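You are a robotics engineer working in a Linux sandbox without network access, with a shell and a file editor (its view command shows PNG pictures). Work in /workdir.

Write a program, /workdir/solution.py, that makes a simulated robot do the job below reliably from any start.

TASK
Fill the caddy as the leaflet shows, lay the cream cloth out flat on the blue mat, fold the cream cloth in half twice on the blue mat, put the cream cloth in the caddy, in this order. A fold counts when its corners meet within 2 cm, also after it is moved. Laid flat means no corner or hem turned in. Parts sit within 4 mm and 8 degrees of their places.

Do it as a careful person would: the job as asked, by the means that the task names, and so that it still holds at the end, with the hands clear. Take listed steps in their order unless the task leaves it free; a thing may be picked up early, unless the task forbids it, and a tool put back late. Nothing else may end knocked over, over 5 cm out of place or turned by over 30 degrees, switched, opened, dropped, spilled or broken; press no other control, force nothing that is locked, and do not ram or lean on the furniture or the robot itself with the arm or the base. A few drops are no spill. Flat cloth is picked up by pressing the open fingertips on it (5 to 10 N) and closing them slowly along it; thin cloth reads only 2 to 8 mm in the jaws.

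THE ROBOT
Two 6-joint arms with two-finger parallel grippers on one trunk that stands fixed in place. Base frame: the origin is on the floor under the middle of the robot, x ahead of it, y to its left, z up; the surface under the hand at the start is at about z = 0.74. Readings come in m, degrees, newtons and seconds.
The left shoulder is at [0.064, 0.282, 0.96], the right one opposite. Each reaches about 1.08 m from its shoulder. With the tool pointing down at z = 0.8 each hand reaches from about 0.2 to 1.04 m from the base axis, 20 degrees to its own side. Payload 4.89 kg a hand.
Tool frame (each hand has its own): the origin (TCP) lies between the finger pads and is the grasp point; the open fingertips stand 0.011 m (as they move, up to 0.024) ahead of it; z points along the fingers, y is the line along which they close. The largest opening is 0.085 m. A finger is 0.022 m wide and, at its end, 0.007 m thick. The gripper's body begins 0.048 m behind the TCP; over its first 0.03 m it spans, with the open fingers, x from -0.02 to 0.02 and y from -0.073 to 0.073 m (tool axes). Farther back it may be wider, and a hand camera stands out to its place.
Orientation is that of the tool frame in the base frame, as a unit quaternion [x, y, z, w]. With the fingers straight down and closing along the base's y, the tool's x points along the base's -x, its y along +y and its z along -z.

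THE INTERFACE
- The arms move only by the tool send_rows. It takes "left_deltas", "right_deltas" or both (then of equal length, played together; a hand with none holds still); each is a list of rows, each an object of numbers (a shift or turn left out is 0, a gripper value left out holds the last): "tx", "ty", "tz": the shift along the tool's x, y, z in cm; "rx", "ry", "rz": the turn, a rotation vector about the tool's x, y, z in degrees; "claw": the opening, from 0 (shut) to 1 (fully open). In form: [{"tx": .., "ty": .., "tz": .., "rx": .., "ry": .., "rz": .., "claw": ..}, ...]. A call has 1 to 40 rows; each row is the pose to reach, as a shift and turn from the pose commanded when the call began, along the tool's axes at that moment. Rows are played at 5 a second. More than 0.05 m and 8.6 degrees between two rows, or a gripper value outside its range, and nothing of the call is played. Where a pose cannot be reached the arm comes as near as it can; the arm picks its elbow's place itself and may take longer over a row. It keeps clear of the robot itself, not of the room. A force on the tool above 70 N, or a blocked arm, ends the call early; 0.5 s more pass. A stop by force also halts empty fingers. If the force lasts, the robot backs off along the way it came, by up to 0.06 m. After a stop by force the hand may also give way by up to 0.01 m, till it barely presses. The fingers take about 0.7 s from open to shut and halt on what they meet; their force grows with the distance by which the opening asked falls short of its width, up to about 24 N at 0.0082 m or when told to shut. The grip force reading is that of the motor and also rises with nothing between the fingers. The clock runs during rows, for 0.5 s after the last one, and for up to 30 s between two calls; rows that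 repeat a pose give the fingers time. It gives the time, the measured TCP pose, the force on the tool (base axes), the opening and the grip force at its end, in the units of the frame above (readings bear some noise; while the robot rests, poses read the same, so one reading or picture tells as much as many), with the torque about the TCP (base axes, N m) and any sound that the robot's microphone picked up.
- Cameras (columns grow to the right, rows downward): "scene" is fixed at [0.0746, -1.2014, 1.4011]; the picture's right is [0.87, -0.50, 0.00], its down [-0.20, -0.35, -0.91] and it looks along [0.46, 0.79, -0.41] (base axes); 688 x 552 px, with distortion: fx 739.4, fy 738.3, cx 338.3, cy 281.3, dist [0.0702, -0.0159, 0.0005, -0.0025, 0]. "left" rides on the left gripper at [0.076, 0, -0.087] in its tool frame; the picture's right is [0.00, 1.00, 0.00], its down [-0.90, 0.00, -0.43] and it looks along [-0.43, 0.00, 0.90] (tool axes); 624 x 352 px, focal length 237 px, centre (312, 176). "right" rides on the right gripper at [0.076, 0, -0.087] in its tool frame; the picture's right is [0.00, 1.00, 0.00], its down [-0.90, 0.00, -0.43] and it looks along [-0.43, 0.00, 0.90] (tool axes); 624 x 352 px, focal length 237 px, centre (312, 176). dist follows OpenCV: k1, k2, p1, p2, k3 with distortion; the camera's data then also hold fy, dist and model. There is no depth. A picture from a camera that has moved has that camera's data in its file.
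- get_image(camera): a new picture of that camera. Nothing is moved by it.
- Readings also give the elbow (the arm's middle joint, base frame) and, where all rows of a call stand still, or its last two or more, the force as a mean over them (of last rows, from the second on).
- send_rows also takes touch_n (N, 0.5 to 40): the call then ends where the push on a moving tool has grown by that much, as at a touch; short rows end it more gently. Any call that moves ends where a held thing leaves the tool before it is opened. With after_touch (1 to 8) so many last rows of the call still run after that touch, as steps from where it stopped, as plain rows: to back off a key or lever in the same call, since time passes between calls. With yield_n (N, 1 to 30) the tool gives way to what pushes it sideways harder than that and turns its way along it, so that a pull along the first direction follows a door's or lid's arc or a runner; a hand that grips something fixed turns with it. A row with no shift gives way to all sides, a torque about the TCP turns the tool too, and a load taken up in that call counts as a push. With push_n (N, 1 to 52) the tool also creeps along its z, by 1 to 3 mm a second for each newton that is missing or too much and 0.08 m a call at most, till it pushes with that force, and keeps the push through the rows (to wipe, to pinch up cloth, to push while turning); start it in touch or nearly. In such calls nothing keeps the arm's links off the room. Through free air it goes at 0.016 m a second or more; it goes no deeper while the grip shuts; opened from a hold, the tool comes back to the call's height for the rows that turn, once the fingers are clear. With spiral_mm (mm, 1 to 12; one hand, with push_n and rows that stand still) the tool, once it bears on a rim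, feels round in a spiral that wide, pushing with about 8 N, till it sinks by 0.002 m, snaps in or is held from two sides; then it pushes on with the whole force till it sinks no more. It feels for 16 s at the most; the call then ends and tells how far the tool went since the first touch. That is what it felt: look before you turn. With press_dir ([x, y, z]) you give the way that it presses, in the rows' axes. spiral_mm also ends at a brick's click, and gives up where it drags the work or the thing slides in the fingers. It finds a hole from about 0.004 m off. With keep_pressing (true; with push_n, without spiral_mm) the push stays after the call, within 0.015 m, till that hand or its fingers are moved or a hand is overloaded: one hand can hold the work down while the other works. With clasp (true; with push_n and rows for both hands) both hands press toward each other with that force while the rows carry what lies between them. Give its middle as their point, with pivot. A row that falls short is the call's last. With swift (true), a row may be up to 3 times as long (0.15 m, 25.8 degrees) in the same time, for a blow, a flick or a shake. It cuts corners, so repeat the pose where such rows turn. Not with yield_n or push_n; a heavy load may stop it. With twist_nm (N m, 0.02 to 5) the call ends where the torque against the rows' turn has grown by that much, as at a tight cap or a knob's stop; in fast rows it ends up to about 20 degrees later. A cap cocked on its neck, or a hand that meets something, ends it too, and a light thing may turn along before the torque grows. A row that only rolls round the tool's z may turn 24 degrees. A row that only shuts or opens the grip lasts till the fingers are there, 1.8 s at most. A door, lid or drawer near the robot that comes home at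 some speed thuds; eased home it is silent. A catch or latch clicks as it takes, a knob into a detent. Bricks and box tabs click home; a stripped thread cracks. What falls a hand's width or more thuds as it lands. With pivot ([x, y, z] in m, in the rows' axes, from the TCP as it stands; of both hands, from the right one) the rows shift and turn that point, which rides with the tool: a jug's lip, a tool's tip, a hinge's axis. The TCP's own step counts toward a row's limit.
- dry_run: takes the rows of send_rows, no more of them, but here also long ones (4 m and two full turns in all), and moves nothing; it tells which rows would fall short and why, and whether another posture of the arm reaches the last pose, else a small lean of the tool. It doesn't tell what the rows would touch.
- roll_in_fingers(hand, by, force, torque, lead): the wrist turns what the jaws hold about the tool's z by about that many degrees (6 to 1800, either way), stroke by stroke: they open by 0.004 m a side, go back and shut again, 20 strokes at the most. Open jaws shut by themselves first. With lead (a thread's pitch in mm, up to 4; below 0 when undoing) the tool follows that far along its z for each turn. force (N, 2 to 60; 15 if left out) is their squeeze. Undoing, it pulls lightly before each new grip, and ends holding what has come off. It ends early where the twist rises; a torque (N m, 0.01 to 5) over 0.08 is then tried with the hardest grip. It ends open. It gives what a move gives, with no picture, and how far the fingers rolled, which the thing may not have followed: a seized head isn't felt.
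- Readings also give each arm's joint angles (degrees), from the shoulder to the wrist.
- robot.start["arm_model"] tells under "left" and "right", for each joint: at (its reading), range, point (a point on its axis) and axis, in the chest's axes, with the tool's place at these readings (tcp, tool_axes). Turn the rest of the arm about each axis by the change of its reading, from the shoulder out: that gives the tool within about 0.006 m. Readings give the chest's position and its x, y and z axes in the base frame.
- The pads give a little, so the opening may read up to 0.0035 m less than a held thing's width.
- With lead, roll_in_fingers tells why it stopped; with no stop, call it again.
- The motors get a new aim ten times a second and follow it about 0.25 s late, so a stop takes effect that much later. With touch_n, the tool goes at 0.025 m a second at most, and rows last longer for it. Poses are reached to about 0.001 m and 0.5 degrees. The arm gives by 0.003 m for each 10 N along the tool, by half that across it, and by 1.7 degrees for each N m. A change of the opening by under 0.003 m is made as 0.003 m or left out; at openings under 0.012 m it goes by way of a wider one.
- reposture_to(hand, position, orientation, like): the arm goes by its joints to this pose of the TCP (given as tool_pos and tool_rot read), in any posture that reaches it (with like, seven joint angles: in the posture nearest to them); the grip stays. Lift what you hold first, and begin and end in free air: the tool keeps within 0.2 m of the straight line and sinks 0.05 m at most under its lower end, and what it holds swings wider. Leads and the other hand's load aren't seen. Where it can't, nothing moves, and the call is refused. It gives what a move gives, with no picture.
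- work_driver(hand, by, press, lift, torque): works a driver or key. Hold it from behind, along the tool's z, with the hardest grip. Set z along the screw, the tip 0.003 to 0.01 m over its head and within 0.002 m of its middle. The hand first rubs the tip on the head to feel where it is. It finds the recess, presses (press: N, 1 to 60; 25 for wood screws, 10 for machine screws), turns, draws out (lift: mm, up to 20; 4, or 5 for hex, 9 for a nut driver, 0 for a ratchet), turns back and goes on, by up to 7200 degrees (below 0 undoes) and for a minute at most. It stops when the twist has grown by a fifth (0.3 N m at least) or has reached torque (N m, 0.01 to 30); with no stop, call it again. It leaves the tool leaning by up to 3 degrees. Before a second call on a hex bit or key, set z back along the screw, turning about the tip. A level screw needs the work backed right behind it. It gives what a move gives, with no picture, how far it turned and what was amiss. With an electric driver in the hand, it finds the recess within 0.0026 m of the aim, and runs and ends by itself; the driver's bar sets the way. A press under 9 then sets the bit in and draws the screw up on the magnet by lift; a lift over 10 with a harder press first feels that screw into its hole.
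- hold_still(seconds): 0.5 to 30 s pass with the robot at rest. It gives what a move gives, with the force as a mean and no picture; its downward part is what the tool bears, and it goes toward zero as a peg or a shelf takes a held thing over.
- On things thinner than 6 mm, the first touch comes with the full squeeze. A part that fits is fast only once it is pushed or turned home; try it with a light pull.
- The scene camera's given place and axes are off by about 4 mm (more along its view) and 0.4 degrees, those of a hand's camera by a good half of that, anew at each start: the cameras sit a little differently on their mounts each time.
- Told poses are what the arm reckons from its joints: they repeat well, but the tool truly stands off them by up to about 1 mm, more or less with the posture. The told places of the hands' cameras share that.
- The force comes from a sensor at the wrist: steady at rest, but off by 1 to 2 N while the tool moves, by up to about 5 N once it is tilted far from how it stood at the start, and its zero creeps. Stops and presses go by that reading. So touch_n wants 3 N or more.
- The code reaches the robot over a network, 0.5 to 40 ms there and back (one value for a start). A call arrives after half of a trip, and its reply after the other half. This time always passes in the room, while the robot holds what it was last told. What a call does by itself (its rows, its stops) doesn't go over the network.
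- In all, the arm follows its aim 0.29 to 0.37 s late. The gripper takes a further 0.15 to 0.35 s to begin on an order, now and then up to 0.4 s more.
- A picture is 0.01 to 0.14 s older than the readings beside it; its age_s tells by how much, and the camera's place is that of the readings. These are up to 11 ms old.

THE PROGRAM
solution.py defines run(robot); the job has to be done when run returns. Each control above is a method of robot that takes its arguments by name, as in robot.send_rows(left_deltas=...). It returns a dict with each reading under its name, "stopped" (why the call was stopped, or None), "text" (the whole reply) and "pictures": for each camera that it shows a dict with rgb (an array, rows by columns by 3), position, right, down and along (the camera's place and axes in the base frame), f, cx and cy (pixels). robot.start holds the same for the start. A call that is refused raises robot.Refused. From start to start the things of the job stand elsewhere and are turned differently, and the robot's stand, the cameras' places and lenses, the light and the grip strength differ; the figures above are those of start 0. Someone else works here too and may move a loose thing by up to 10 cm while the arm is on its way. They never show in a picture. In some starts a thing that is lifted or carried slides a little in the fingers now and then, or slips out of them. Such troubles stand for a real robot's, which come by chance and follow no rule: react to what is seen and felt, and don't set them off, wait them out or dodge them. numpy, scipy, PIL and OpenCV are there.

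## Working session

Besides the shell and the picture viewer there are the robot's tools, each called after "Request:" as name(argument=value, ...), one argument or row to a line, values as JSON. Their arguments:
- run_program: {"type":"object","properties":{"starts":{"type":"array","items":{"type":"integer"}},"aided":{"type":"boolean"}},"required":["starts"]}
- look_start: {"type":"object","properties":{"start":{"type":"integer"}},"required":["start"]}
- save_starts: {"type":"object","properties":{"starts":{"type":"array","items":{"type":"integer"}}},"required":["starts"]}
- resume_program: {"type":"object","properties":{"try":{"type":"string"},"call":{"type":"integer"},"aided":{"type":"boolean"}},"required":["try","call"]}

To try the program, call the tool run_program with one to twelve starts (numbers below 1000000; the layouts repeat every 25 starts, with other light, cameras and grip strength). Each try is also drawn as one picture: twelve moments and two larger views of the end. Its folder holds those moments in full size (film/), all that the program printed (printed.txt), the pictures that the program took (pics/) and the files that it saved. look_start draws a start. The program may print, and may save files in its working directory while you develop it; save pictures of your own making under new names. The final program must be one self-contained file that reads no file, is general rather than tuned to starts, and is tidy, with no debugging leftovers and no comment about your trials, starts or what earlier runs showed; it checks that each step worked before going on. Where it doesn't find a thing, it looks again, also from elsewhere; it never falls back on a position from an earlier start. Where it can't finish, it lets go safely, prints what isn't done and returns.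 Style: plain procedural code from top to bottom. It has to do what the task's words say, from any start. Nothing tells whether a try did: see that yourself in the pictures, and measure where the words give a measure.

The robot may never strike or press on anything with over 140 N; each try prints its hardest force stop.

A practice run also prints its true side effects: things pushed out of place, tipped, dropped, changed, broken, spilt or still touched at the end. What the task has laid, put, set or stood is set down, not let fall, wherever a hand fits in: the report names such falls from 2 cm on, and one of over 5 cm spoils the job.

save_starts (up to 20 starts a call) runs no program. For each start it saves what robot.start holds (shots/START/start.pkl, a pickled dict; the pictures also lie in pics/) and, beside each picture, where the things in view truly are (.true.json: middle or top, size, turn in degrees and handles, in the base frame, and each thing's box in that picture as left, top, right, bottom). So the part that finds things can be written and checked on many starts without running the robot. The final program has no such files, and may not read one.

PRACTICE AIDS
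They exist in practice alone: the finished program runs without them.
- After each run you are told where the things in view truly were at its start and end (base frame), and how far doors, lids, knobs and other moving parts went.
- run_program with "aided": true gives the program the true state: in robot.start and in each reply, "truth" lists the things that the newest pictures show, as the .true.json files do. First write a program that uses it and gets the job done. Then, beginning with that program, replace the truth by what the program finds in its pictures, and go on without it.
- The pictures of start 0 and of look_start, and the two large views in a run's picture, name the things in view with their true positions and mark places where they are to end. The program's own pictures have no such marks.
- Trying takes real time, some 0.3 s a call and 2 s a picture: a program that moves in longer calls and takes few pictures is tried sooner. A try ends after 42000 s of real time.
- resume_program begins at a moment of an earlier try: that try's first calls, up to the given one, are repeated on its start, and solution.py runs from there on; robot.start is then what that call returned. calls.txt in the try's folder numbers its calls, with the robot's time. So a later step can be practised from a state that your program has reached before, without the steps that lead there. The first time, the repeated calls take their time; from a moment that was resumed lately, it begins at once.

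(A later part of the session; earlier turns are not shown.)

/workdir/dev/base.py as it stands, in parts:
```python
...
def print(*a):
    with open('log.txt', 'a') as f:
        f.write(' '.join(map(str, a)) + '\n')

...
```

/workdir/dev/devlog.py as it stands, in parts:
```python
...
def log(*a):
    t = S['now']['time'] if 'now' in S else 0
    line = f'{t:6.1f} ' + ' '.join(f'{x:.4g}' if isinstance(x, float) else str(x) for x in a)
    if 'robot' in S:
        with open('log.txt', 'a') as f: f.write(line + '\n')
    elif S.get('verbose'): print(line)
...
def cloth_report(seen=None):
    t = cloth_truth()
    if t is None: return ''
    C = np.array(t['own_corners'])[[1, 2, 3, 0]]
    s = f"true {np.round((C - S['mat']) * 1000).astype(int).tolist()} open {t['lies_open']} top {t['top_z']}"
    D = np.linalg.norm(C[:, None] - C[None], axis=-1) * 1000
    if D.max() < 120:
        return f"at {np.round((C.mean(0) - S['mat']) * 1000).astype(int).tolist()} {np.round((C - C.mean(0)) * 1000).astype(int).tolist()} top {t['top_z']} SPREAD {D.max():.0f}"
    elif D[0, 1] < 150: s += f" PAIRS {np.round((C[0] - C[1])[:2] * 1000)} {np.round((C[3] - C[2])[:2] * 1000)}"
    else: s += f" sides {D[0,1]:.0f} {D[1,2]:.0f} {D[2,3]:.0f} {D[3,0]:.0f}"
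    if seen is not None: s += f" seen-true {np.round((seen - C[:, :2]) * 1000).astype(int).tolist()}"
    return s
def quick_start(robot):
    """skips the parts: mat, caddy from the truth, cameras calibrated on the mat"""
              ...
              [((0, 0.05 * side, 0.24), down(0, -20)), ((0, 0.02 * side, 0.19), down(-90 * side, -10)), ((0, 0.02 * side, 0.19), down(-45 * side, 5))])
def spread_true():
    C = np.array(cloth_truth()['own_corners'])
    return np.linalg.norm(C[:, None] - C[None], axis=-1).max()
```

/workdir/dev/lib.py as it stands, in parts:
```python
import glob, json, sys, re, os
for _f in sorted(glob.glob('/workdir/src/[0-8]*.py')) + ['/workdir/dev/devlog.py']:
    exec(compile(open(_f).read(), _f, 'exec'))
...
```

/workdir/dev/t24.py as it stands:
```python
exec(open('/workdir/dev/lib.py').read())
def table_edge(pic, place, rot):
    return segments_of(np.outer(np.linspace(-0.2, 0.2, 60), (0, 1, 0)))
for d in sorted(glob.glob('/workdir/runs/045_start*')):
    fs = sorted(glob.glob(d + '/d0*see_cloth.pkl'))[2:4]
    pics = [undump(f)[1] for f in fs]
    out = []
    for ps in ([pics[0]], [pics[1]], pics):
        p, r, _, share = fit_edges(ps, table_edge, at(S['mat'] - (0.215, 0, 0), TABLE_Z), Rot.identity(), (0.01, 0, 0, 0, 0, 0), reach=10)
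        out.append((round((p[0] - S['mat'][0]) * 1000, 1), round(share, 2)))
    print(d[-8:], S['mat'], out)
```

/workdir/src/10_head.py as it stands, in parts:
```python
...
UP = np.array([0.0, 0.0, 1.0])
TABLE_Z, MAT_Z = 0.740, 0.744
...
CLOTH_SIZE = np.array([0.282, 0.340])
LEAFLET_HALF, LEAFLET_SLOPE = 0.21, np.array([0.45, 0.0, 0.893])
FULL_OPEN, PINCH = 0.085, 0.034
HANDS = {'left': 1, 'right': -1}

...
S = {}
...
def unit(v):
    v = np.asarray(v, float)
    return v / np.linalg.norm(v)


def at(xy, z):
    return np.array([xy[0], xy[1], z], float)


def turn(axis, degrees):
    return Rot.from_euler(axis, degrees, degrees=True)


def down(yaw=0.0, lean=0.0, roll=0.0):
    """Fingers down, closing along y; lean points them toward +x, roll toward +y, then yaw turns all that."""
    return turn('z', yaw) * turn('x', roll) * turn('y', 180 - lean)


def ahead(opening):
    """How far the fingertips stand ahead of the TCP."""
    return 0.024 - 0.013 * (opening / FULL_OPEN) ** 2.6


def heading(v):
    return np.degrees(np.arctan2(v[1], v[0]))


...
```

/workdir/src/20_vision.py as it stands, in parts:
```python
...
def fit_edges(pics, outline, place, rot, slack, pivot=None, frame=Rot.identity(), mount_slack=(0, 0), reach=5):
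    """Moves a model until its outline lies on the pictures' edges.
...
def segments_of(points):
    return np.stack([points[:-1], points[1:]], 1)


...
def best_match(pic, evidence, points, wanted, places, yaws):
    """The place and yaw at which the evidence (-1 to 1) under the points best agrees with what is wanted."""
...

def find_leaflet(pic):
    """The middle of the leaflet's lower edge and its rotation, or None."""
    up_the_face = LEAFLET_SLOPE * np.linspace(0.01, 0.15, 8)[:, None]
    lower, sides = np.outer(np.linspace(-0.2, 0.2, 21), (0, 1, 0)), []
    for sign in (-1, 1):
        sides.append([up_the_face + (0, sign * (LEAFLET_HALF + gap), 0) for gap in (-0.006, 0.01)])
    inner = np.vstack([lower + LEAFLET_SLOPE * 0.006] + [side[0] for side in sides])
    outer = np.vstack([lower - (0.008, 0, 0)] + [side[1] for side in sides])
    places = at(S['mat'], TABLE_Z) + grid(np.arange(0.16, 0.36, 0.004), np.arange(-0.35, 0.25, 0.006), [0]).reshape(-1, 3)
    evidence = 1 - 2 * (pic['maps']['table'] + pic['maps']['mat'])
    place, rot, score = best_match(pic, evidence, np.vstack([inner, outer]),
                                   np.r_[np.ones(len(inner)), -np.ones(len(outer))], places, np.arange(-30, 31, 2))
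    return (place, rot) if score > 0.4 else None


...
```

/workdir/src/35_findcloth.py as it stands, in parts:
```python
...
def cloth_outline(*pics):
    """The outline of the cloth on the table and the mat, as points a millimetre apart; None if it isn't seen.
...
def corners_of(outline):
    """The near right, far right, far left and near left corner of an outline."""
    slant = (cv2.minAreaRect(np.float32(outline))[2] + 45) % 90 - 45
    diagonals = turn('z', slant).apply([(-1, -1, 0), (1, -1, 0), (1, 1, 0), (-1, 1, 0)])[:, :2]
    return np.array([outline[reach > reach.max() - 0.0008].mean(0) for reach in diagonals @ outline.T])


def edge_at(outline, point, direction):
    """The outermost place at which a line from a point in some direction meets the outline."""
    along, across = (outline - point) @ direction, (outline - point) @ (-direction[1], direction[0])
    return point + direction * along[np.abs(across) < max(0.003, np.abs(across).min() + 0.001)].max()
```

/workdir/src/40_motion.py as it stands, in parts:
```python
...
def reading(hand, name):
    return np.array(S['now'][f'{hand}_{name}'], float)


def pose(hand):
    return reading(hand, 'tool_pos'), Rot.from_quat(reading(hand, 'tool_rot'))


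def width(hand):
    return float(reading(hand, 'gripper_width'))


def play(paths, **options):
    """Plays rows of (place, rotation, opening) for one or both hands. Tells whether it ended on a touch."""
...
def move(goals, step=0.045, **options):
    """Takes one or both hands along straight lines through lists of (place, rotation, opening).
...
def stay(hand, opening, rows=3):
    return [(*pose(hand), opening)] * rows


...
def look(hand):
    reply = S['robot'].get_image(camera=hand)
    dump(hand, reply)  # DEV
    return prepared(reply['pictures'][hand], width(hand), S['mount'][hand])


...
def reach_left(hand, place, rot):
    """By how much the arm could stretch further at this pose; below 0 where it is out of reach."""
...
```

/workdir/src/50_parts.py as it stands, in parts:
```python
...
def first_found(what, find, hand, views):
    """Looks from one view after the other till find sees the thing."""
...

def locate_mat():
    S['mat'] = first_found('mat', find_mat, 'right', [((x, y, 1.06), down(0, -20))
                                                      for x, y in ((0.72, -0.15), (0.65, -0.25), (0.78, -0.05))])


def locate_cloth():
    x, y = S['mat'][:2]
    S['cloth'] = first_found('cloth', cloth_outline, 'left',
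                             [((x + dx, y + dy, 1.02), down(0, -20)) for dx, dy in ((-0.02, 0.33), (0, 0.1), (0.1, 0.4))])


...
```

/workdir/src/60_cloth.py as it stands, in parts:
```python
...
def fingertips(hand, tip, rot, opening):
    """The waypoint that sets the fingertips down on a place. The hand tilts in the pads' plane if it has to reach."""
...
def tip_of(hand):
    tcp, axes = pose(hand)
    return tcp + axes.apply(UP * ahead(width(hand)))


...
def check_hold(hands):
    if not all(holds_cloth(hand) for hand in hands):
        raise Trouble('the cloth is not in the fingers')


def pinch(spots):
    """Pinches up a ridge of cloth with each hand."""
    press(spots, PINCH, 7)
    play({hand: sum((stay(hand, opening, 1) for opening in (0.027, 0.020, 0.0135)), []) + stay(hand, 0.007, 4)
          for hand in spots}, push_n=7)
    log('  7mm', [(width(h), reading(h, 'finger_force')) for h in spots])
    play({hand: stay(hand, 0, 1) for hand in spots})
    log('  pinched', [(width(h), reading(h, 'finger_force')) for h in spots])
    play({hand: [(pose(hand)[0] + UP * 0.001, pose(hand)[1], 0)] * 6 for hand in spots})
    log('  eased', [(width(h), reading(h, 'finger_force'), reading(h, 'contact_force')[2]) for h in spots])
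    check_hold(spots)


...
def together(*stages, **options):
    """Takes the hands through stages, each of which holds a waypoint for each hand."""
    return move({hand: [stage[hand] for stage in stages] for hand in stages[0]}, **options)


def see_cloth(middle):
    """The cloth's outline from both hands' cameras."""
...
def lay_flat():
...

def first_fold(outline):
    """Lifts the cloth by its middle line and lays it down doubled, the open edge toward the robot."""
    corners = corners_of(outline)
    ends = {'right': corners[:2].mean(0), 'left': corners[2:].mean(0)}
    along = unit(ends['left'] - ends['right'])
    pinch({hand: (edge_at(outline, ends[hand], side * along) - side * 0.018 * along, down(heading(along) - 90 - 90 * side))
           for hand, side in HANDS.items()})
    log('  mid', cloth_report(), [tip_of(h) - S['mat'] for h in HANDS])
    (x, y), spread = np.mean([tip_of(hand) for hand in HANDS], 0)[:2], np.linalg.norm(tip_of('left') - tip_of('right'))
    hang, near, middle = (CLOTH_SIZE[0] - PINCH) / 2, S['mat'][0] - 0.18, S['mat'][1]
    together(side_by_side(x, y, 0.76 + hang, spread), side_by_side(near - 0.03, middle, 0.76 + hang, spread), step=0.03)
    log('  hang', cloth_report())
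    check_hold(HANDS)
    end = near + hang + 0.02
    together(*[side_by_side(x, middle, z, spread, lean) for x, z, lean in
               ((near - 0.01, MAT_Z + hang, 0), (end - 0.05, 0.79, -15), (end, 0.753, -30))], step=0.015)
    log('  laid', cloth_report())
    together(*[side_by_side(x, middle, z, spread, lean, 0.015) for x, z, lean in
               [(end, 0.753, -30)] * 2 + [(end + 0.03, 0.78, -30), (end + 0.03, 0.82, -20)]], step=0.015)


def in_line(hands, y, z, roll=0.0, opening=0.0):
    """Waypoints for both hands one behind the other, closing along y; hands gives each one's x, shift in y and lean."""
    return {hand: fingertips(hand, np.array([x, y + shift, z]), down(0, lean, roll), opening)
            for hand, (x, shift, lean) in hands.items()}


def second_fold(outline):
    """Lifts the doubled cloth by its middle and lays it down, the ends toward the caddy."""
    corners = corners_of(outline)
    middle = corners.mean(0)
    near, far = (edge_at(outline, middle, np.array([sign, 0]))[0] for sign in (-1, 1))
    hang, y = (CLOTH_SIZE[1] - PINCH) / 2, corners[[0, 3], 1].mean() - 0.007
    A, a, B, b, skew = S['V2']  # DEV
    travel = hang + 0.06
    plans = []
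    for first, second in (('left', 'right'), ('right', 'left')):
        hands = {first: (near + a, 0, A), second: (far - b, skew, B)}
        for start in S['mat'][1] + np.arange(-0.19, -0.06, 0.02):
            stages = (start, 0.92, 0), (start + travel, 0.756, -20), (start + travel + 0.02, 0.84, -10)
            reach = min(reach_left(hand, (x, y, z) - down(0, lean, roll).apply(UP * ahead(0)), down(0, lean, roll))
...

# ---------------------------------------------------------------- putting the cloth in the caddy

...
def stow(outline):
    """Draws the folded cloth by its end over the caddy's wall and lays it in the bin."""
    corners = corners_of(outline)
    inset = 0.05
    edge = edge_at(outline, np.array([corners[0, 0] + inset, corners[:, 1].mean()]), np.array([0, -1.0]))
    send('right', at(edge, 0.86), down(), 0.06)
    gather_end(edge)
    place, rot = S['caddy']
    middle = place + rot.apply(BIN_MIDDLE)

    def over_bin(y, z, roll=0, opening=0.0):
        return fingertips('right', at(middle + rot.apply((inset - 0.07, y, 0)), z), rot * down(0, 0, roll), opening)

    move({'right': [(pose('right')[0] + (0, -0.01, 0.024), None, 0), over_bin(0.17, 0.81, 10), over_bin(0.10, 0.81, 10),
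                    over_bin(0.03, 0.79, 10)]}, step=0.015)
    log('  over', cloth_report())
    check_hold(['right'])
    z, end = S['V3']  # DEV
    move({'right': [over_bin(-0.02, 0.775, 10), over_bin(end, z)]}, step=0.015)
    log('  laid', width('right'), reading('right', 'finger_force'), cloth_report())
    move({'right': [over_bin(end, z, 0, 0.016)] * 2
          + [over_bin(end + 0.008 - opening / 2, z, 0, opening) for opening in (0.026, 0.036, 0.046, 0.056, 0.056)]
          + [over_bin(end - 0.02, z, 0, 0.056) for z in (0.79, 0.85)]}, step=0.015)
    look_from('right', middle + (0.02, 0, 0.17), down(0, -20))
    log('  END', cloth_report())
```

```bash
cd /workdir; cp src/60_cloth.py dev/60_cloth_old.py; python3 - <<'E'
s=open('src/60_cloth.py').read()
a=s.index('def first_fold'); b=s.index('# ---------------------------------------------------------------- putting the cloth')
s=s[:a]+'''def first_fold(outline):
    """Lifts the cloth by the line between its stripes and lays it down doubled, its near end just over the table's edge."""
    corners = corners_of(outline)
    middle = corners.mean(0)
    along = unit(corners[1:3].mean(0) - middle)
    ends = [edge_at(outline, middle, sign * along) - sign * 0.018 * along for sign in (-1, 1)]
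    hands = sorted(HANDS, key=lambda hand: reach_left(hand, at(ends[1], 0.8), down()))
    together({hand: fingertips(hand, at(end + (0, 0.1 * HANDS[hand]), 0.9), down(), PINCH) for hand, end in zip(hands, ends)})
    pinch({hand: (end, down(heading(along))) for hand, end in zip(hands, ends)})
    log('  mid', hands, cloth_report(), [tip_of(h) - S['mat'] for h in hands])
    hang, spread = (CLOTH_SIZE[1] - PINCH) / 2, np.linalg.norm(tip_of('left') - tip_of('right'))
    start = np.clip(0, S['mat'][1] - 0.1, S['mat'][1] + 0.1) - 0.1
    end = start + hang + 0.02

    def crease_at(y, z, roll=0, opening=0.0):
        near = np.array([S['edge'] + 0.018 - OVERHANG, y, z])
        return {hand: fingertips(hand, tip, down(0, 0, roll), opening)
                for hand, tip in zip(hands, (near, near + turn('z', 1.5).apply((spread, 0, 0))))}

    together({hand: fingertips(hand, at(tip_of(hand), 0.76 + hang), down(), 0) for hand in hands},
             crease_at(start - 0.03, 0.76 + hang), step=0.03)
    log('  hang', cloth_report())
    check_hold(HANDS)
    together(crease_at(start - 0.01, MAT_Z + hang), crease_at(end - 0.05, 0.79, -15), crease_at(end, 0.753, -30), step=0.015)
    log('  laid', cloth_report())
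    together(*[crease_at(y, z, roll, 0.015) for y, z, roll in
               [(end, 0.753, -30)] * 2 + [(end + 0.03, 0.78, -30), (end + 0.03, 0.82, -20)]], step=0.015)
    move({hand: [(at(pose(hand)[0] + (0, 0.12 * side, 0), 0.94), None, None)] for hand, side in HANDS.items()})
    return see_cloth((S['edge'] + 0.125, end - hang / 2))


def flatwise(tips, z, lean, opening=0.0):
    """Waypoints for both hands side by side, with the nearer finger's tip at each hand's place."""
    ways = {}
    for hand, side in HANDS.items():
        rot = turn('y', -lean) * turn('x', -6 * side) * down(-90 * side)
        ways[hand] = at(tips[hand], z) + rot.apply((0, side * opening / 2, -ahead(opening))), rot, opening
    return ways


def second_fold(outline):
    """Takes the doubled cloth's overhanging end by its faces and turns it over onto the far end."""
    near, far = corners_of(outline)[:2]
    crease = edge_at(outline, near + (0.03, 0.08), np.array([0, 1.0]))
    lean, advance = 42, 0.008

    def end_at(x):
        return {'right': np.array([S['edge'] + x, near[1] + 0.017]), 'left': np.array([S['edge'] + x, crease[1] - 0.018])}

    apart = {hand: tip + (0, 0.04 * HANDS[hand]) for hand, tip in end_at(-0.05).items()}
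    together(flatwise(apart, 0.84, 20, 0.07), *[flatwise(end_at(-0.03), z, lean, 0.07) for z in (0.76, 0.714)])
    together(*[flatwise(end_at(-0.003), 0.714, lean, 0.07)] * 2, step=0.012)
    look('right')  # DEV
    together(flatwise(end_at(-0.003), 0.732, lean, 0.055), flatwise(end_at(-0.003), 0.748, lean, 0.04),
             *[flatwise(end_at(advance), 0.749, lean, opening) for opening in (0.04, 0.03, 0.02, 0.01, 0.006, 0.006, 0.006)],
             step=0.008)
    play({hand: stay(hand, 0, 1) for hand in HANDS})
    log('  gripped', [(width(h), reading(h, 'finger_force'), reading(h, 'contact_force')) for h in HANDS], cloth_report())
    check_hold(HANDS)

    def turned_over(degrees, far):
        along = unit(far - near)
        fold, sweep = far - along * (CLOTH_SIZE[0] / 2 + S['V2']), np.radians(degrees)
        tips = {hand: tip + along * ((fold - tip) @ along) * (1 - np.cos(sweep)) for hand, tip in end_at(advance).items()}
        return flatwise(tips, 0.749 + 0.004 * degrees / 180 + 0.09 * np.sin(sweep), lean - 67 * degrees / 180)

    together(*[turned_over(degrees, far) for degrees in range(15, 151, 15)], step=0.02)
    seen = cloth_outline(look('right'))
    if seen is not None:
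        far = seen[np.argmax(seen @ (1, -1) - (np.linalg.norm(seen - far, axis=1) > 0.03))]
    log('  nearly', (far - S['mat'][:2]) * 1000, cloth_report())
    together(turned_over(165, far), turned_over(180, far), step=0.01)
    log('  placed', tip_of('right') - S['mat'], cloth_report())
    move({hand: [(pose(hand)[0] + shift, None, 0.015) for shift in [(0, 0, 0.002)] * 3 + [(0.02, 0, 0.03), (0.02, 0, 0.07)]]
          for hand in HANDS}, step=0.015)
    return see_cloth(far + (-0.07, 0.085))


'''+s[b:]
s=s.replace("pose(hand)[0] + UP * 0.001, pose(hand)[1], 0)] * 6","pose(hand)[0] + UP * 0.003, pose(hand)[1], 0)] * 6")
s=s.replace("""    inset = 0.05
    edge = edge_at(outline, np.array([corners[0, 0] + inset, corners[:, 1].mean()]), np.array([0, -1.0]))
""","""    inset = S['V3']  # DEV
    edge = edge_at(outline, np.array([corners[1, 0] - inset, corners[:, 1].mean()]), np.array([0, -1.0]))
""")
s=s.replace("rot.apply((inset - 0.07, y, 0))","rot.apply((0.06 - inset, y, 0))")
s=s.replace("    z, end = S['V3']  # DEV\n","    z, end = 0.757, -0.06\n")
open('src/60_cloth.py','w').write(s)
s=open('src/10_head.py').read()
s=s.replace("FULL_OPEN, PINCH = 0.085, 0.034\n","FULL_OPEN, PINCH, OVERHANG = 0.085, 0.034, 0.014\n")
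open('src/10_head.py','w').write(s)
s=open('src/20_vision.py').read()
s=s.replace('''def find_leaflet(pic):''','''def table_edge(pic, place, rot):
    return segments_of(np.outer(np.linspace(-0.12, 0.12, 60), (0, 1, 0)))


def find_edge(pic):
    """The x of the table's near edge, or None."""
    run = np.outer(np.linspace(-0.12, 0.12, 20), (0, 1, 0))
    places = at(S['mat'], TABLE_Z) - np.outer(np.arange(0.185, 0.3, 0.002), (1, 0, 0)) - (0, 0.06, 0)
    place, rot, score = best_match(pic, 2 * pic['maps']['table'] - 1, np.vstack([run + (0.006, 0, 0), run - (0.006, 0, 0)]),
                                   np.repeat([1, -1], len(run)), places, [0])
    place, _, _, share = fit_edges([pic], table_edge, place, rot, (0.01, 0, 0, 0, 0, 0), reach=8)
    return place[0] if score > 0.4 and share > 0.5 else None


def find_leaflet(pic):''')
open('src/20_vision.py','w').write(s)
s=open('src/50_parts.py').read()
s=s.replace('''def locate_cloth():''','''def locate_edge():
    x, y = S['mat'][:2]
    S['edge'] = first_found("table's edge", find_edge, 'right',
                            [((x - 0.1, y + dy, z), down(0, -20)) for dy, z in ((-0.06, 0.92), (-0.12, 0.98), (0, 1.02))])
    log('edge', S['edge'] - x)


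def locate_cloth():''')
s=s.replace("""    locate_mat()
    x, y = S['mat'][:2]
    S['leaflet']""","""    locate_mat()
    locate_edge()
    x, y = S['mat'][:2]
    S['leaflet']""")
open('src/50_parts.py','w').write(s)
s=open('dev/devlog.py').read()
s=s.replace("def spread_true","    locate_edge()\ndef spread_true")
s=s.replace("""    elif D[0, 1] < 150:""","""    elif D[1, 2] < 100: s += f" B-T near {np.round((C[3] - C[0]) * 1000)} far {np.round((C[2] - C[1])[:2] * 1000)}"
    elif D[0, 1] < 150:""")
open('dev/devlog.py','w').write(s)
E
cat > dev/c1.py <<'E'

def run(robot):
    quick_start(robot)
    n = int(os.getcwd().split('start')[-1])
    k = STARTS.index(n)
    S['V2'] = 0.004
    S['V3'] = [0.03, 0.045][k % 2]
    log('VARIANT', S['V2'], S['V3'])
    try:
        outline = lay_flat()
        log('FOLD1'); outline = first_fold(outline)
        log('FOLD2'); outline = second_fold(outline)
        if spread_true() < 0.05:
            log('STOW'); stow(outline)
    except Trouble as trouble:
        log('GAVE UP', trouble)
STARTS = [4, 9, 18, 20, 22, 3, 34, 43, 29, 47]
E
python3 - <<'E'
exec(open('/workdir/dev/lib.py').read())
for side in (1,-1):
    rot = turn('y', -42) * turn('x', -6 * side) * down(-90 * side)
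    print(side, rot.apply((0, side, 0)), rot.apply(UP))
E
python3 dev/build.py dev dev/c1.py
```

```text
1 [0.7431 0.     0.6691] [ 0.6655 -0.1045 -0.7391]
-1 [ 0.7431 -0.      0.6691] [ 0.6655  0.1045 -0.7391]
1456 lines
```

Request:
run_program(
  starts=[4,9,18,20,22,3,34,43,29,47],
  aided=true,
)

```text
start 4: the program ran to its end; ended at 104 s after 58 calls; force stops 0; side effects: pressing cloth is still touched; picture: runs/053_start4/film.png
truly, at the start (base frame, m): blue starch bottle middle [0.716, 0.271, 0.803], turned 68.0 degrees; yellow stain stick middle [0.926, 0.381, 0.786], turned 6.0 degrees; round clothes brush middle [0.797, 0.227, 0.793], turned 91.0 degrees; green lint roll middle [0.858, 0.297, 0.79], turned -24.0 degrees; orange stopper middle [0.736, 0.377, 0.752], turned -155.0 degrees; cream cloth middle [0.567, 0.287, 0.739], its own corners [[0.445, 0.455, 0.701], [0.443, 0.12, 0.715], [0.709, 0.124, 0.745], [0.696, 0.456, 0.741]], 94% lying open; blue mat top [0.675, -0.055, 0.744], turned -90.0 degrees; caddy top [0.623, -0.425, 0.744], turned -90.0 degrees; caddy middle [0.66, -0.425, 0.772], turned -90.0 degrees
truly, at the end (base frame, m): blue starch bottle middle [0.716, 0.271, 0.803], turned 68.0 degrees; yellow stain stick middle [0.926, 0.381, 0.786], turned 6.0 degrees; round clothes brush middle [0.797, 0.227, 0.793], turned 91.0 degrees; green lint roll middle [0.858, 0.297, 0.79], turned -24.0 degrees; orange stopper middle [0.736, 0.377, 0.752], turned -155.0 degrees; cream cloth middle [0.585, 0.001, 0.746], its own corners [[0.459, -0.085, 0.764], [0.46, -0.08, 0.763], [0.725, -0.077, 0.746], [0.718, -0.076, 0.745]], 50% lying open; blue mat top [0.675, -0.055, 0.744], turned -90.0 degrees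; caddy top [0.623, -0.425, 0.744], turned -90.0 degrees; caddy middle [0.66, -0.425, 0.772], turned -90.0 degrees

start 9: the program ran to its end; ended at 142 s after 76 calls; force stops 0; side effects: none; picture: runs/053_start9/film.png
truly, at the start (base frame, m): blue starch bottle middle [0.924, 0.105, 0.803], turned -161.0 degrees; yellow stain stick middle [0.784, 0.079, 0.786], turned 73.0 degrees; round clothes brush middle [0.828, 0.219, 0.793], turned -81.0 degrees; green lint roll middle [0.817, 0.144, 0.79], turned 40.0 degrees; orange stopper middle [0.915, 0.241, 0.752], turned -5.0 degrees; cream cloth middle [0.639, 0.214, 0.74], its own corners [[0.511, 0.404, 0.741], [0.489, 0.065, 0.719], [0.758, 0.03, 0.745], [0.791, 0.369, 0.741]], 100% lying open; blue mat top [0.725, -0.155, 0.744], turned -90.0 degrees; caddy top [0.673, -0.525, 0.744], turned -90.0 degrees
truly, at the end (base frame, m): blue starch bottle middle [0.924, 0.105, 0.803], turned -161.0 degrees; yellow stain stick middle [0.784, 0.079, 0.786], turned 72.0 degrees; round clothes brush middle [0.828, 0.219, 0.793], turned -81.0 degrees; green lint roll middle [0.817, 0.144, 0.79], turned 40.0 degrees; orange stopper middle [0.915, 0.241, 0.752], turned -5.0 degrees; cream cloth middle [0.666, -0.536, 0.752], its own corners [[0.721, -0.615, 0.746], [0.722, -0.607, 0.749], [0.729, -0.611, 0.746], [0.722, -0.602, 0.745]], 24% lying open; blue mat top [0.725, -0.155, 0.744], turned -90.0 degrees; caddy top [0.673, -0.525, 0.744], turned -90.0 degrees; caddy middle [0.71, -0.525, 0.772], turned -90.0 degrees

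start 18: the program ran to its end; ended at 94 s after 50 calls; force stops 0; side effects: pressing cloth is still touched; picture: runs/053_start18/film.png
truly, at the start (base frame, m): blue starch bottle middle [0.941, 0.138, 0.803], turned 56.0 degrees; yellow stain stick middle [0.891, 0.354, 0.786], turned -137.0 degrees; round clothes brush middle [0.9, 0.267, 0.793], turned 124.0 degrees; green lint roll middle [0.96, 0.354, 0.79], turned 3.0 degrees; orange stopper middle [0.848, 0.174, 0.752], turned -172.0 degrees; cream cloth middle [0.667, 0.247, 0.739], its own corners [[0.544, 0.43, 0.715], [0.547, 0.09, 0.698], [0.795, 0.07, 0.745], [0.809, 0.411, 0.741]], 96% lying open; blue mat top [0.775, -0.105, 0.744], turned -90.0 degrees; caddy top [0.723, -0.475, 0.744], turned -90.0 degrees
truly, at the end (base frame, m): blue starch bottle middle [0.941, 0.138, 0.803], turned 56.0 degrees; yellow stain stick middle [0.891, 0.354, 0.786], turned -137.0 degrees; green lint roll middle [0.96, 0.354, 0.79], turned 3.0 degrees; orange stopper middle [0.848, 0.174, 0.752], turned -172.0 degrees; cream cloth middle [0.686, -0.004, 0.745], its own corners [[0.541, -0.092, 0.732], [0.548, -0.09, 0.739], [0.828, -0.082, 0.745], [0.818, -0.079, 0.745]], 53% lying open; blue mat top [0.775, -0.105, 0.744], turned -90.0 degrees; caddy top [0.723, -0.475, 0.744], turned -90.0 degrees; leaflet middle [1.132, -0.101, 0.873], turned -96.0 degrees

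start 20: the program ran to its end; ended at 158 s after 84 calls; force stops 0; side effects: none; picture: runs/053_start20/film.png
truly, at the start (base frame, m): blue starch bottle middle [0.93, 0.282, 0.803], turned 66.0 degrees; yellow stain stick middle [0.836, 0.348, 0.786], turned -12.0 degrees; round clothes brush middle [1.017, 0.3, 0.793], turned 179.0 degrees; green lint roll middle [0.861, 0.459, 0.79], turned 57.0 degrees; orange stopper middle [0.775, 0.333, 0.752], turned 77.0 degrees; cream cloth middle [0.623, 0.387, 0.74], its own corners [[0.493, 0.566, 0.716], [0.491, 0.226, 0.713], [0.757, 0.215, 0.745], [0.761, 0.555, 0.741]], 100% lying open; blue mat top [0.725, 0.045, 0.744], turned -90.0 degrees; caddy top [0.673, -0.325, 0.744], turned -90.0 degrees; caddy middle [0.71, -0.325, 0.772], turned -90.0 degrees
truly, at the end (base frame, m): blue starch bottle middle [0.93, 0.282, 0.803], turned 66.0 degrees; round clothes brush middle [1.017, 0.3, 0.793], turned 179.0 degrees; orange stopper middle [0.775, 0.333, 0.752], turned 77.0 degrees; cream cloth middle [0.665, -0.338, 0.751], its own corners [[0.718, -0.418, 0.746], [0.722, -0.412, 0.749], [0.729, -0.411, 0.746], [0.723, -0.404, 0.745]], 25% lying open; blue mat top [0.725, 0.045, 0.744], turned -90.0 degrees; caddy top [0.673, -0.325, 0.744], turned -90.0 degrees; caddy middle [0.71, -0.325, 0.772], turned -90.0 degrees

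start 22: the program ran to its end; ended at 104 s after 57 calls; force stops 0; side effects: pressing cloth is still touched; picture: runs/053_start22/film.png
truly, at the start (base frame, m): blue starch bottle middle [0.719, 0.116, 0.803], turned -119.0 degrees; yellow stain stick middle [0.725, 0.19, 0.786], turned -103.0 degrees; round clothes brush middle [0.732, 0.266, 0.793], turned 7.0 degrees; green lint roll middle [0.911, 0.003, 0.79], turned 108.0 degrees; orange stopper middle [0.818, 0.143, 0.752], turned -146.0 degrees; cream cloth middle [0.53, 0.192, 0.74], its own corners [[0.394, 0.366, 0.717], [0.391, 0.026, 0.73], [0.669, 0.022, 0.745], [0.664, 0.364, 0.741]], 100% lying open; blue mat top [0.625, -0.155, 0.744], turned -90.0 degrees; caddy top [0.573, -0.525, 0.744], turned -90.0 degrees; caddy middle [0.61, -0.525, 0.772], turned -90.0 degrees
truly, at the end (base frame, m): blue starch bottle middle [0.719, 0.116, 0.803], turned -109.0 degrees; yellow stain stick middle [0.725, 0.19, 0.786], turned -103.0 degrees; round clothes brush middle [0.732, 0.266, 0.793], turned 7.0 degrees; green lint roll middle [0.911, 0.003, 0.79], turned 108.0 degrees; orange stopper middle [0.818, 0.143, 0.752], turned -146.0 degrees; cream cloth middle [0.539, -0.053, 0.746], its own corners [[0.407, -0.137, 0.763], [0.409, -0.134, 0.762], [0.68, -0.132, 0.745], [0.669, -0.13, 0.745]], 50% lying open; blue mat top [0.625, -0.155, 0.744], turned -90.0 degrees; caddy top [0.573, -0.525, 0.744], turned -90.0 degrees

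start 3: the program ran to its end; ended at 58 s after 34 calls; force stops 0; side effects: pressing cloth is still touched; picture: runs/053_start3/film.png
truly, at the start (base frame, m): blue starch bottle middle [0.954, 0.144, 0.803], turned -94.0 degrees; yellow stain stick middle [0.859, 0.247, 0.786], turned 133.0 degrees; round clothes brush middle [0.648, 0.442, 0.793], turned -176.0 degrees; green lint roll middle [0.838, 0.319, 0.79], turned -29.0 degrees; orange stopper middle [0.938, 0.276, 0.752], turned 30.0 degrees; cream cloth middle [0.638, 0.274, 0.752], its own corners [[0.55, 0.393, 0.743], [0.557, 0.166, 0.741], [0.689, 0.156, 0.741], [0.715, 0.388, 0.741]], 41% lying open; blue mat top [0.725, -0.055, 0.744], turned -90.0 degrees; caddy top [0.673, -0.425, 0.744], turned -90.0 degrees; caddy middle [0.71, -0.425, 0.772], turned -90.0 degrees
truly, at the end (base frame, m): blue starch bottle middle [0.954, 0.144, 0.803], turned -94.0 degrees; yellow stain stick middle [0.859, 0.247, 0.786], turned 133.0 degrees; round clothes brush middle [0.648, 0.442, 0.793], turned -176.0 degrees; green lint roll middle [0.838, 0.319, 0.79], turned -29.0 degrees; orange stopper middle [0.938, 0.276, 0.752], turned 30.0 degrees; cream cloth middle [0.508, -0.062, 0.901], its own corners [[0.488, 0.109, 0.777], [0.513, -0.225, 0.777], [0.517, -0.229, 0.953], [0.517, 0.106, 0.936]], 11% lying open; blue mat top [0.725, -0.055, 0.744], turned -90.0 degrees; caddy top [0.673, -0.425, 0.744], turned -90.0 degrees; caddy middle [0.71, -0.425, 0.772], turned -90.0 degrees

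start 34: the program ran to its end; ended at 154 s after 76 calls; force stops 0; side effects: none; picture: runs/053_start34/film.png
truly, at the start (base frame, m): blue starch bottle middle [0.924, 0.105, 0.803], turned -161.0 degrees; yellow stain stick middle [0.784, 0.079, 0.786], turned 73.0 degrees; round clothes brush middle [0.828, 0.219, 0.793], turned -81.0 degrees; green lint roll middle [0.817, 0.144, 0.79], turned 40.0 degrees; orange stopper middle [0.915, 0.241, 0.752], turned -5.0 degrees; cream cloth middle [0.639, 0.214, 0.74], its own corners [[0.511, 0.404, 0.741], [0.489, 0.065, 0.719], [0.758, 0.03, 0.745], [0.791, 0.369, 0.741]], 100% lying open; blue mat top [0.725, -0.155, 0.744], turned -90.0 degrees; caddy top [0.673, -0.525, 0.744], turned -90.0 degrees
truly, at the end (base frame, m): blue starch bottle middle [0.924, 0.105, 0.803], turned -161.0 degrees; yellow stain stick middle [0.784, 0.079, 0.786], turned 71.0 degrees; round clothes brush middle [0.828, 0.219, 0.793], turned -81.0 degrees; green lint roll middle [0.817, 0.144, 0.79], turned 40.0 degrees; orange stopper middle [0.915, 0.241, 0.752], turned -5.0 degrees; cream cloth middle [0.678, -0.51, 0.752], its own corners [[0.717, -0.613, 0.746], [0.719, -0.607, 0.751], [0.729, -0.605, 0.746], [0.777, -0.42, 0.746]], 27% lying open; blue mat top [0.725, -0.155, 0.744], turned -90.0 degrees; caddy top [0.673, -0.525, 0.744], turned -90.0 degrees; caddy middle [0.71, -0.525, 0.772], turned -90.0 degrees

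start 43: the program ran to its end; ended at 93 s after 49 calls; force stops 0; side effects: pressing cloth is still touched; picture: runs/053_start43/film.png
truly, at the start (base frame, m): blue starch bottle middle [0.941, 0.137, 0.803], turned 56.0 degrees; yellow stain stick middle [0.891, 0.354, 0.786], turned -137.0 degrees; round clothes brush middle [0.9, 0.267, 0.793], turned 124.0 degrees; green lint roll middle [0.96, 0.353, 0.79], turned 3.0 degrees; orange stopper middle [0.848, 0.174, 0.752], turned -172.0 degrees; cream cloth middle [0.668, 0.247, 0.739], its own corners [[0.544, 0.43, 0.715], [0.547, 0.09, 0.698], [0.795, 0.07, 0.745], [0.809, 0.411, 0.741]], 96% lying open; blue mat top [0.775, -0.105, 0.744], turned -90.0 degrees; caddy top [0.723, -0.475, 0.744], turned -90.0 degrees
truly, at the end (base frame, m): blue starch bottle middle [0.941, 0.137, 0.803], turned 56.0 degrees; yellow stain stick middle [0.891, 0.354, 0.786], turned -137.0 degrees; round clothes brush middle [0.9, 0.267, 0.793], turned 124.0 degrees; green lint roll middle [0.96, 0.353, 0.79], turned 3.0 degrees; orange stopper middle [0.848, 0.174, 0.752], turned -172.0 degrees; cream cloth middle [0.686, -0.004, 0.745], its own corners [[0.541, -0.093, 0.732], [0.548, -0.09, 0.739], [0.827, -0.08, 0.746], [0.82, -0.08, 0.745]], 53% lying open; blue mat top [0.775, -0.105, 0.744], turned -90.0 degrees; caddy top [0.723, -0.475, 0.744], turned -90.0 degrees; leaflet middle [1.132, -0.101, 0.873], turned -96.0 degrees

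start 29: the program ran to its end; ended at 157 s after 83 calls; force stops 0; side effects: none; picture: runs/053_start29/film.png
truly, at the start (base frame, m): blue starch bottle middle [0.716, 0.271, 0.803], turned 68.0 degrees; yellow stain stick middle [0.926, 0.381, 0.786], turned 6.0 degrees; round clothes brush middle [0.797, 0.227, 0.793], turned 91.0 degrees; green lint roll middle [0.858, 0.297, 0.79], turned -24.0 degrees; orange stopper middle [0.736, 0.377, 0.752], turned -155.0 degrees; cream cloth middle [0.567, 0.287, 0.739], its own corners [[0.445, 0.455, 0.701], [0.443, 0.12, 0.715], [0.709, 0.124, 0.745], [0.696, 0.456, 0.741]], 94% lying open; blue mat top [0.675, -0.055, 0.744], turned -90.0 degrees; caddy top [0.623, -0.425, 0.744], turned -90.0 degrees; caddy middle [0.66, -0.425, 0.772], turned -90.0 degrees
truly, at the end (base frame, m): blue starch bottle middle [0.716, 0.271, 0.803], turned 68.0 degrees; yellow stain stick middle [0.926, 0.381, 0.786], turned 6.0 degrees; round clothes brush middle [0.797, 0.227, 0.793], turned 91.0 degrees; green lint roll middle [0.858, 0.297, 0.79], turned -24.0 degrees; orange stopper middle [0.736, 0.377, 0.752], turned -155.0 degrees; cream cloth middle [0.635, -0.426, 0.754], its own corners [[0.668, -0.519, 0.756], [0.665, -0.515, 0.754], [0.677, -0.512, 0.748], [0.671, -0.504, 0.746]], 22% lying open; blue mat top [0.675, -0.055, 0.744], turned -90.0 degrees; caddy top [0.623, -0.425, 0.744], turned -90.0 degrees; caddy middle [0.66, -0.425, 0.772], turned -90.0 degrees

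start 47: the program ran to its end; ended at 149 s after 76 calls; force stops 0; side effects: none; picture: runs/053_start47/film.png
truly, at the start (base frame, m): blue starch bottle middle [0.719, 0.116, 0.803], turned -119.0 degrees; yellow stain stick middle [0.725, 0.19, 0.786], turned -103.0 degrees; round clothes brush middle [0.732, 0.266, 0.793], turned 7.0 degrees; green lint roll middle [0.911, 0.003, 0.79], turned 108.0 degrees; orange stopper middle [0.818, 0.143, 0.752], turned -146.0 degrees; cream cloth middle [0.53, 0.192, 0.74], its own corners [[0.394, 0.366, 0.717], [0.391, 0.026, 0.73], [0.669, 0.022, 0.745], [0.664, 0.364, 0.741]], 100% lying open; blue mat top [0.625, -0.155, 0.744], turned -90.0 degrees; caddy top [0.573, -0.525, 0.744], turned -90.0 degrees; caddy middle [0.61, -0.525, 0.772], turned -90.0 degrees; leaflet middle [0.933, -0.306, 0.873], turned -102.0 degrees
truly, at the end (base frame, m): blue starch bottle middle [0.719, 0.116, 0.803], turned -119.0 degrees; yellow stain stick middle [0.725, 0.19, 0.786], turned -103.0 degrees; round clothes brush middle [0.732, 0.266, 0.793], turned 7.0 degrees; green lint roll middle [0.911, 0.003, 0.79], turned 108.0 degrees; orange stopper middle [0.818, 0.143, 0.752], turned -146.0 degrees; cream cloth middle [0.569, -0.532, 0.753], its own corners [[0.617, -0.618, 0.753], [0.619, -0.611, 0.755], [0.624, -0.609, 0.746], [0.621, -0.603, 0.745]], 23% lying open; blue mat top [0.625, -0.155, 0.744], turned -90.0 degrees; caddy top [0.573, -0.525, 0.744], turned -90.0 degrees; caddy middle [0.61, -0.525, 0.772], turned -90.0 degrees; leaflet middle [0.933, -0.306, 0.873], turned -102.0 degrees
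```

```bash
cd /workdir; cat > dev/g.sh <<'E'
#!/bin/bash
# g.sh RUN regex [starts]: compact log lines
r=$1; re=$2; shift 2
for d in runs/${r}_start*; do s=${d##*start}; [ $# -gt 0 ] && ! [[ " $* " == *" $s "* ]] && continue
echo "== $s"; grep -E "$re" $d/log.txt | sed -E 's/array\(([^)]*)\)/\1/g; s/np.float64\(([^)]*)\)/\1/g; s/, /,/g; s/ +/ /g; s/ open [0-9.]+//; s/top 0\./top /; s/\[ /[/g; s/\. / /g; s/\.\]/]/g; s/ seen-true.*//' | cut -c1-${W:-200}; done
E
chmod +x dev/g.sh; dev/g.sh 053 'GAVE|short|gripped|nearly|cloth 0.0[24]|END|gathered|VARI' 
```

```text
== 18
 24.4 VARIANT 0.004 0.03
 94.5 short left [0.0001 -0.0165 -0.0598] left_joint angles: [8.3,32.3,0.0,116.5,153.7,60.5,9.9] right_joint angles: [34.7,76.3,0.0,26.7,104.2,125.7,28.8] right hand out of reach,approached as far as 
 94.5 GAVE UP the left hand fell short of its goal
== 20
 22.9 VARIANT 0.004 0.045
 110.0 cloth 0.04416 true [[-226,-129,-6],[53,-122,1],[45,-123,1],[-234,-132,-13]] top 757 B-T near [-8 -3 -7] far [-8 -1]
 119.1 gripped [(0.0019,37.1,[0.3,0.8,1.3]),(0.0019,36.7,[-1.6, 1.4, 1.6])] true [[-213,-125,18],[53,-122,1],[45,-123,1],[-215,-130,19]] top 764 B-T near [-2 -5 1] far [-8 -1]
 123.7 nearly [52 -120] at [29,-120,35] [[-19,5,32],[22,-1,-34],[15,-3,-34],[-19,1,35]] top 815 SPREAD 80
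 132.0 cloth 0.02411 at [46,-120,3] [[-3,6,1],[5,-2,-2],[-2,-3,-2],[-2,1,2]] top 763 SPREAD 12
 145.3 gathered 0.0044 27.1 at [42,-86,9] [[-3,0,5],[5,0,0],[0,2,-7],[-1,-1,3]] top 771 SPREAD 13
 158.5 END at [-2,-456,3] [[-1,-1,2],[6,0,-1],[0,7,-2],[-5,-7,-1]] top 772 SPREAD 15
== 22
 22.3 VARIANT 0.004 0.03
 95.7 cloth 0.04458 true [[-225,17,-4],[55,23,1],[44,25,1],[-234,15,-11]] top 757 B-T near [-9 -2 -7] far [-11 2]
 103.6 GAVE UP stopped in row 13 (right hand): the held thing left the tool; the commanded pose is now the measured one
== 29
 23.1 VARIANT 0.004 0.03
 106.2 cloth 0.04357 true [[-227,-28,-5],[52,-20,1],[45,-21,1],[-233,-30,-12]] top 758 B-T near [-6 -2 -7] far [-7 -1]
 115.6 gripped [(0.002,30.9,[-2.4,-0.6, 0.7]),(0.002,30.9,[1.2,-1.4, 0.9])] true [[-215,-26,19],[52,-20,1],[45,-21,1],[-216,-30,19]] top 765 B-T near [-1 -4 0] far [-7 -1]
 120.2 nearly [50 -19] at [28,-20,36] [[-20,3,33],[23,0,-35],[16,-1,-35],[-20,-1,36]] top 816 SPREAD 83
 128.2 cloth 0.02403 at [44,-19,3] [[-3,3,1],[6,-2,-2],[0,-2,-2],[-2,0,2]] top 763 SPREAD 11
 142.5 gathered 0.0084 31.0 at [42,22,9] [[-4,1,3],[7,-1,1],[-3,0,-7],[-2,0,3]] top 768 SPREAD 13
 157.0 END at [-5,-458,7] [[-5,-2,3],[7,1,-3],[1,9,-5],[-2,-6,5]] top 779 SPREAD 18
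== 3
 22.7 VARIANT 0.004 0.045
 57.8 GAVE UP the cloth is not in the fingers
== 34
 24.7 VARIANT 0.004 0.03
 98.6 cloth 0.0446 true [[-225,16,-4],[55,23,1],[44,24,1],[-233,14,-11]] top 757 B-T near [-8 -2 -7] far [-11 1]
 108.0 gripped [(0.002,32.2,[1.9, 1.1,-1.3]),(0.002,33.,[0.5, 0.5,-0.3])] true [[-215,19,19],[55,23,1],[44,24,1],[-217,15,21]] top 765 B-T near [-2 -4 2] far [-11 1]
 112.8 nearly [53 23] at [31,25,35] [[-18,4,32],[23,-2,-34],[13,-1,-34],[-17,0,36]] top 816 SPREAD 81
 121.4 cloth 0.02429 at [47,25,3] [[-2,4,0],[7,-2,-2],[-3,-1,-2],[0,-1,2]] top 762 SPREAD 11
 138.4 gathered 0.0088 9.3 at [48,66,7] [[-3,1,3],[6,2,2],[-5,-4,-7],[0,1,3]] top 77 SPREAD 15
 153.8 END true [[-6,-452,7],[4,-450,2],[52,-265,2],[-8,-458,2]] top 785 PAIRS [-10 -2] [-60 -193]
== 4
 23.3 VARIANT 0.004 0.03
 96.2 cloth 0.04363 true [[-229,-28,-7],[50,-22,2],[43,-21,1],[-234,-31,-15]] top 758 B-T near [-5 -3 -8] far [-7 1]
 104.3 GAVE UP stopped in row 13 (left hand): the held thing left the tool; the commanded pose is now the measured one
== 43
 23.5 VARIANT 0.004 0.045
 92.5 short left [0.0004 -0.0165 -0.0599] left_joint angles: [8.3,32.3,0.0,116.7,154.1,60.4,9.9] right_joint angles: [34.6,75.5,0.0,28.1,104.4,125.0,29.0] right hand out of reach,approached as far as 
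 92.5 GAVE UP the left hand fell short of its goal
== 47
 22.1 VARIANT 0.004 0.045
 95.5 cloth 0.04458 true [[-226,17,-5],[54,22,1],[47,23,1],[-232,14,-11]] top 757 B-T near [-6 -3 -6] far [-7 1]
 105.1 gripped [(0.0022,31.9,[-0.5, 0 ,-0.1]),(0.0022,31.8,[-0.6,-1.3,-0.1])] true [[-215,20,20],[54,22,1],[47,23,1],[-216,15,20]] top 764 B-T near [-1 -5 0] far [-7 1]
 109.7 nearly [52 22] at [31,23,35] [[-19,3,32],[22,-1,-34],[15,0,-34],[-19,-1,35]] top 814 SPREAD 80
 117.8 cloth 0.0243 at [47,23,3] [[-4,3,1],[6,-1,-2],[-1,0,-2],[-3,-2,2]] top 763 SPREAD 11
 134.5 gathered 0.0083 4.2 at [42,55,11] [[-2,4,5],[5,-2,2],[-1,-2,-6],[0,1,0]] top 771 SPREAD 12
 149.3 END at [-5,-455,6] [[-1,-1,5],[4,1,-4],[1,7,-5],[-3,-8,3]] top 774 SPREAD 17
== 9
 22.0 VARIANT 0.004 0.045
 92.5 cloth 0.04382 true [[-226,18,-6],[52,28,2],[43,25,1],[-234,15,-15]] top 757 B-T near [-8 -3 -9] far [-9 -3]
 101.4 gripped [(0.0019,43.,[2.2,-1.2, 1.5]),(0.0019,43.2,[1.9,-0.9, 3.1])] true [[-215,21,20],[52,28,2],[43,25,1],[-217,17,20]] top 765 B-T near [-2 -4 0] far [-9 -3]
 106.0 nearly [51 29] at [27,28,35] [[-19,4,33],[23,0,-33],[14,-3,-34],[-19,0,35]] top 816 SPREAD 81
 114.0 cloth 0.02429 at [44,29,3] [[-2,4,1],[6,-1,-2],[-3,-4,-2],[-1,0,2]] top 764 SPREAD 10
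 126.5 gathered 0.004 43.4 at [41,62,6] [[-3,-1,7],[5,-2,-5],[-2,4,-6],[0,-2,6]] top 77 SPREAD 14
 141.6 END at [-1,-454,3] [[-2,2,2],[5,-2,-1],[-2,7,-2],[-3,-6,-1]] top 774 SPREAD 13
```

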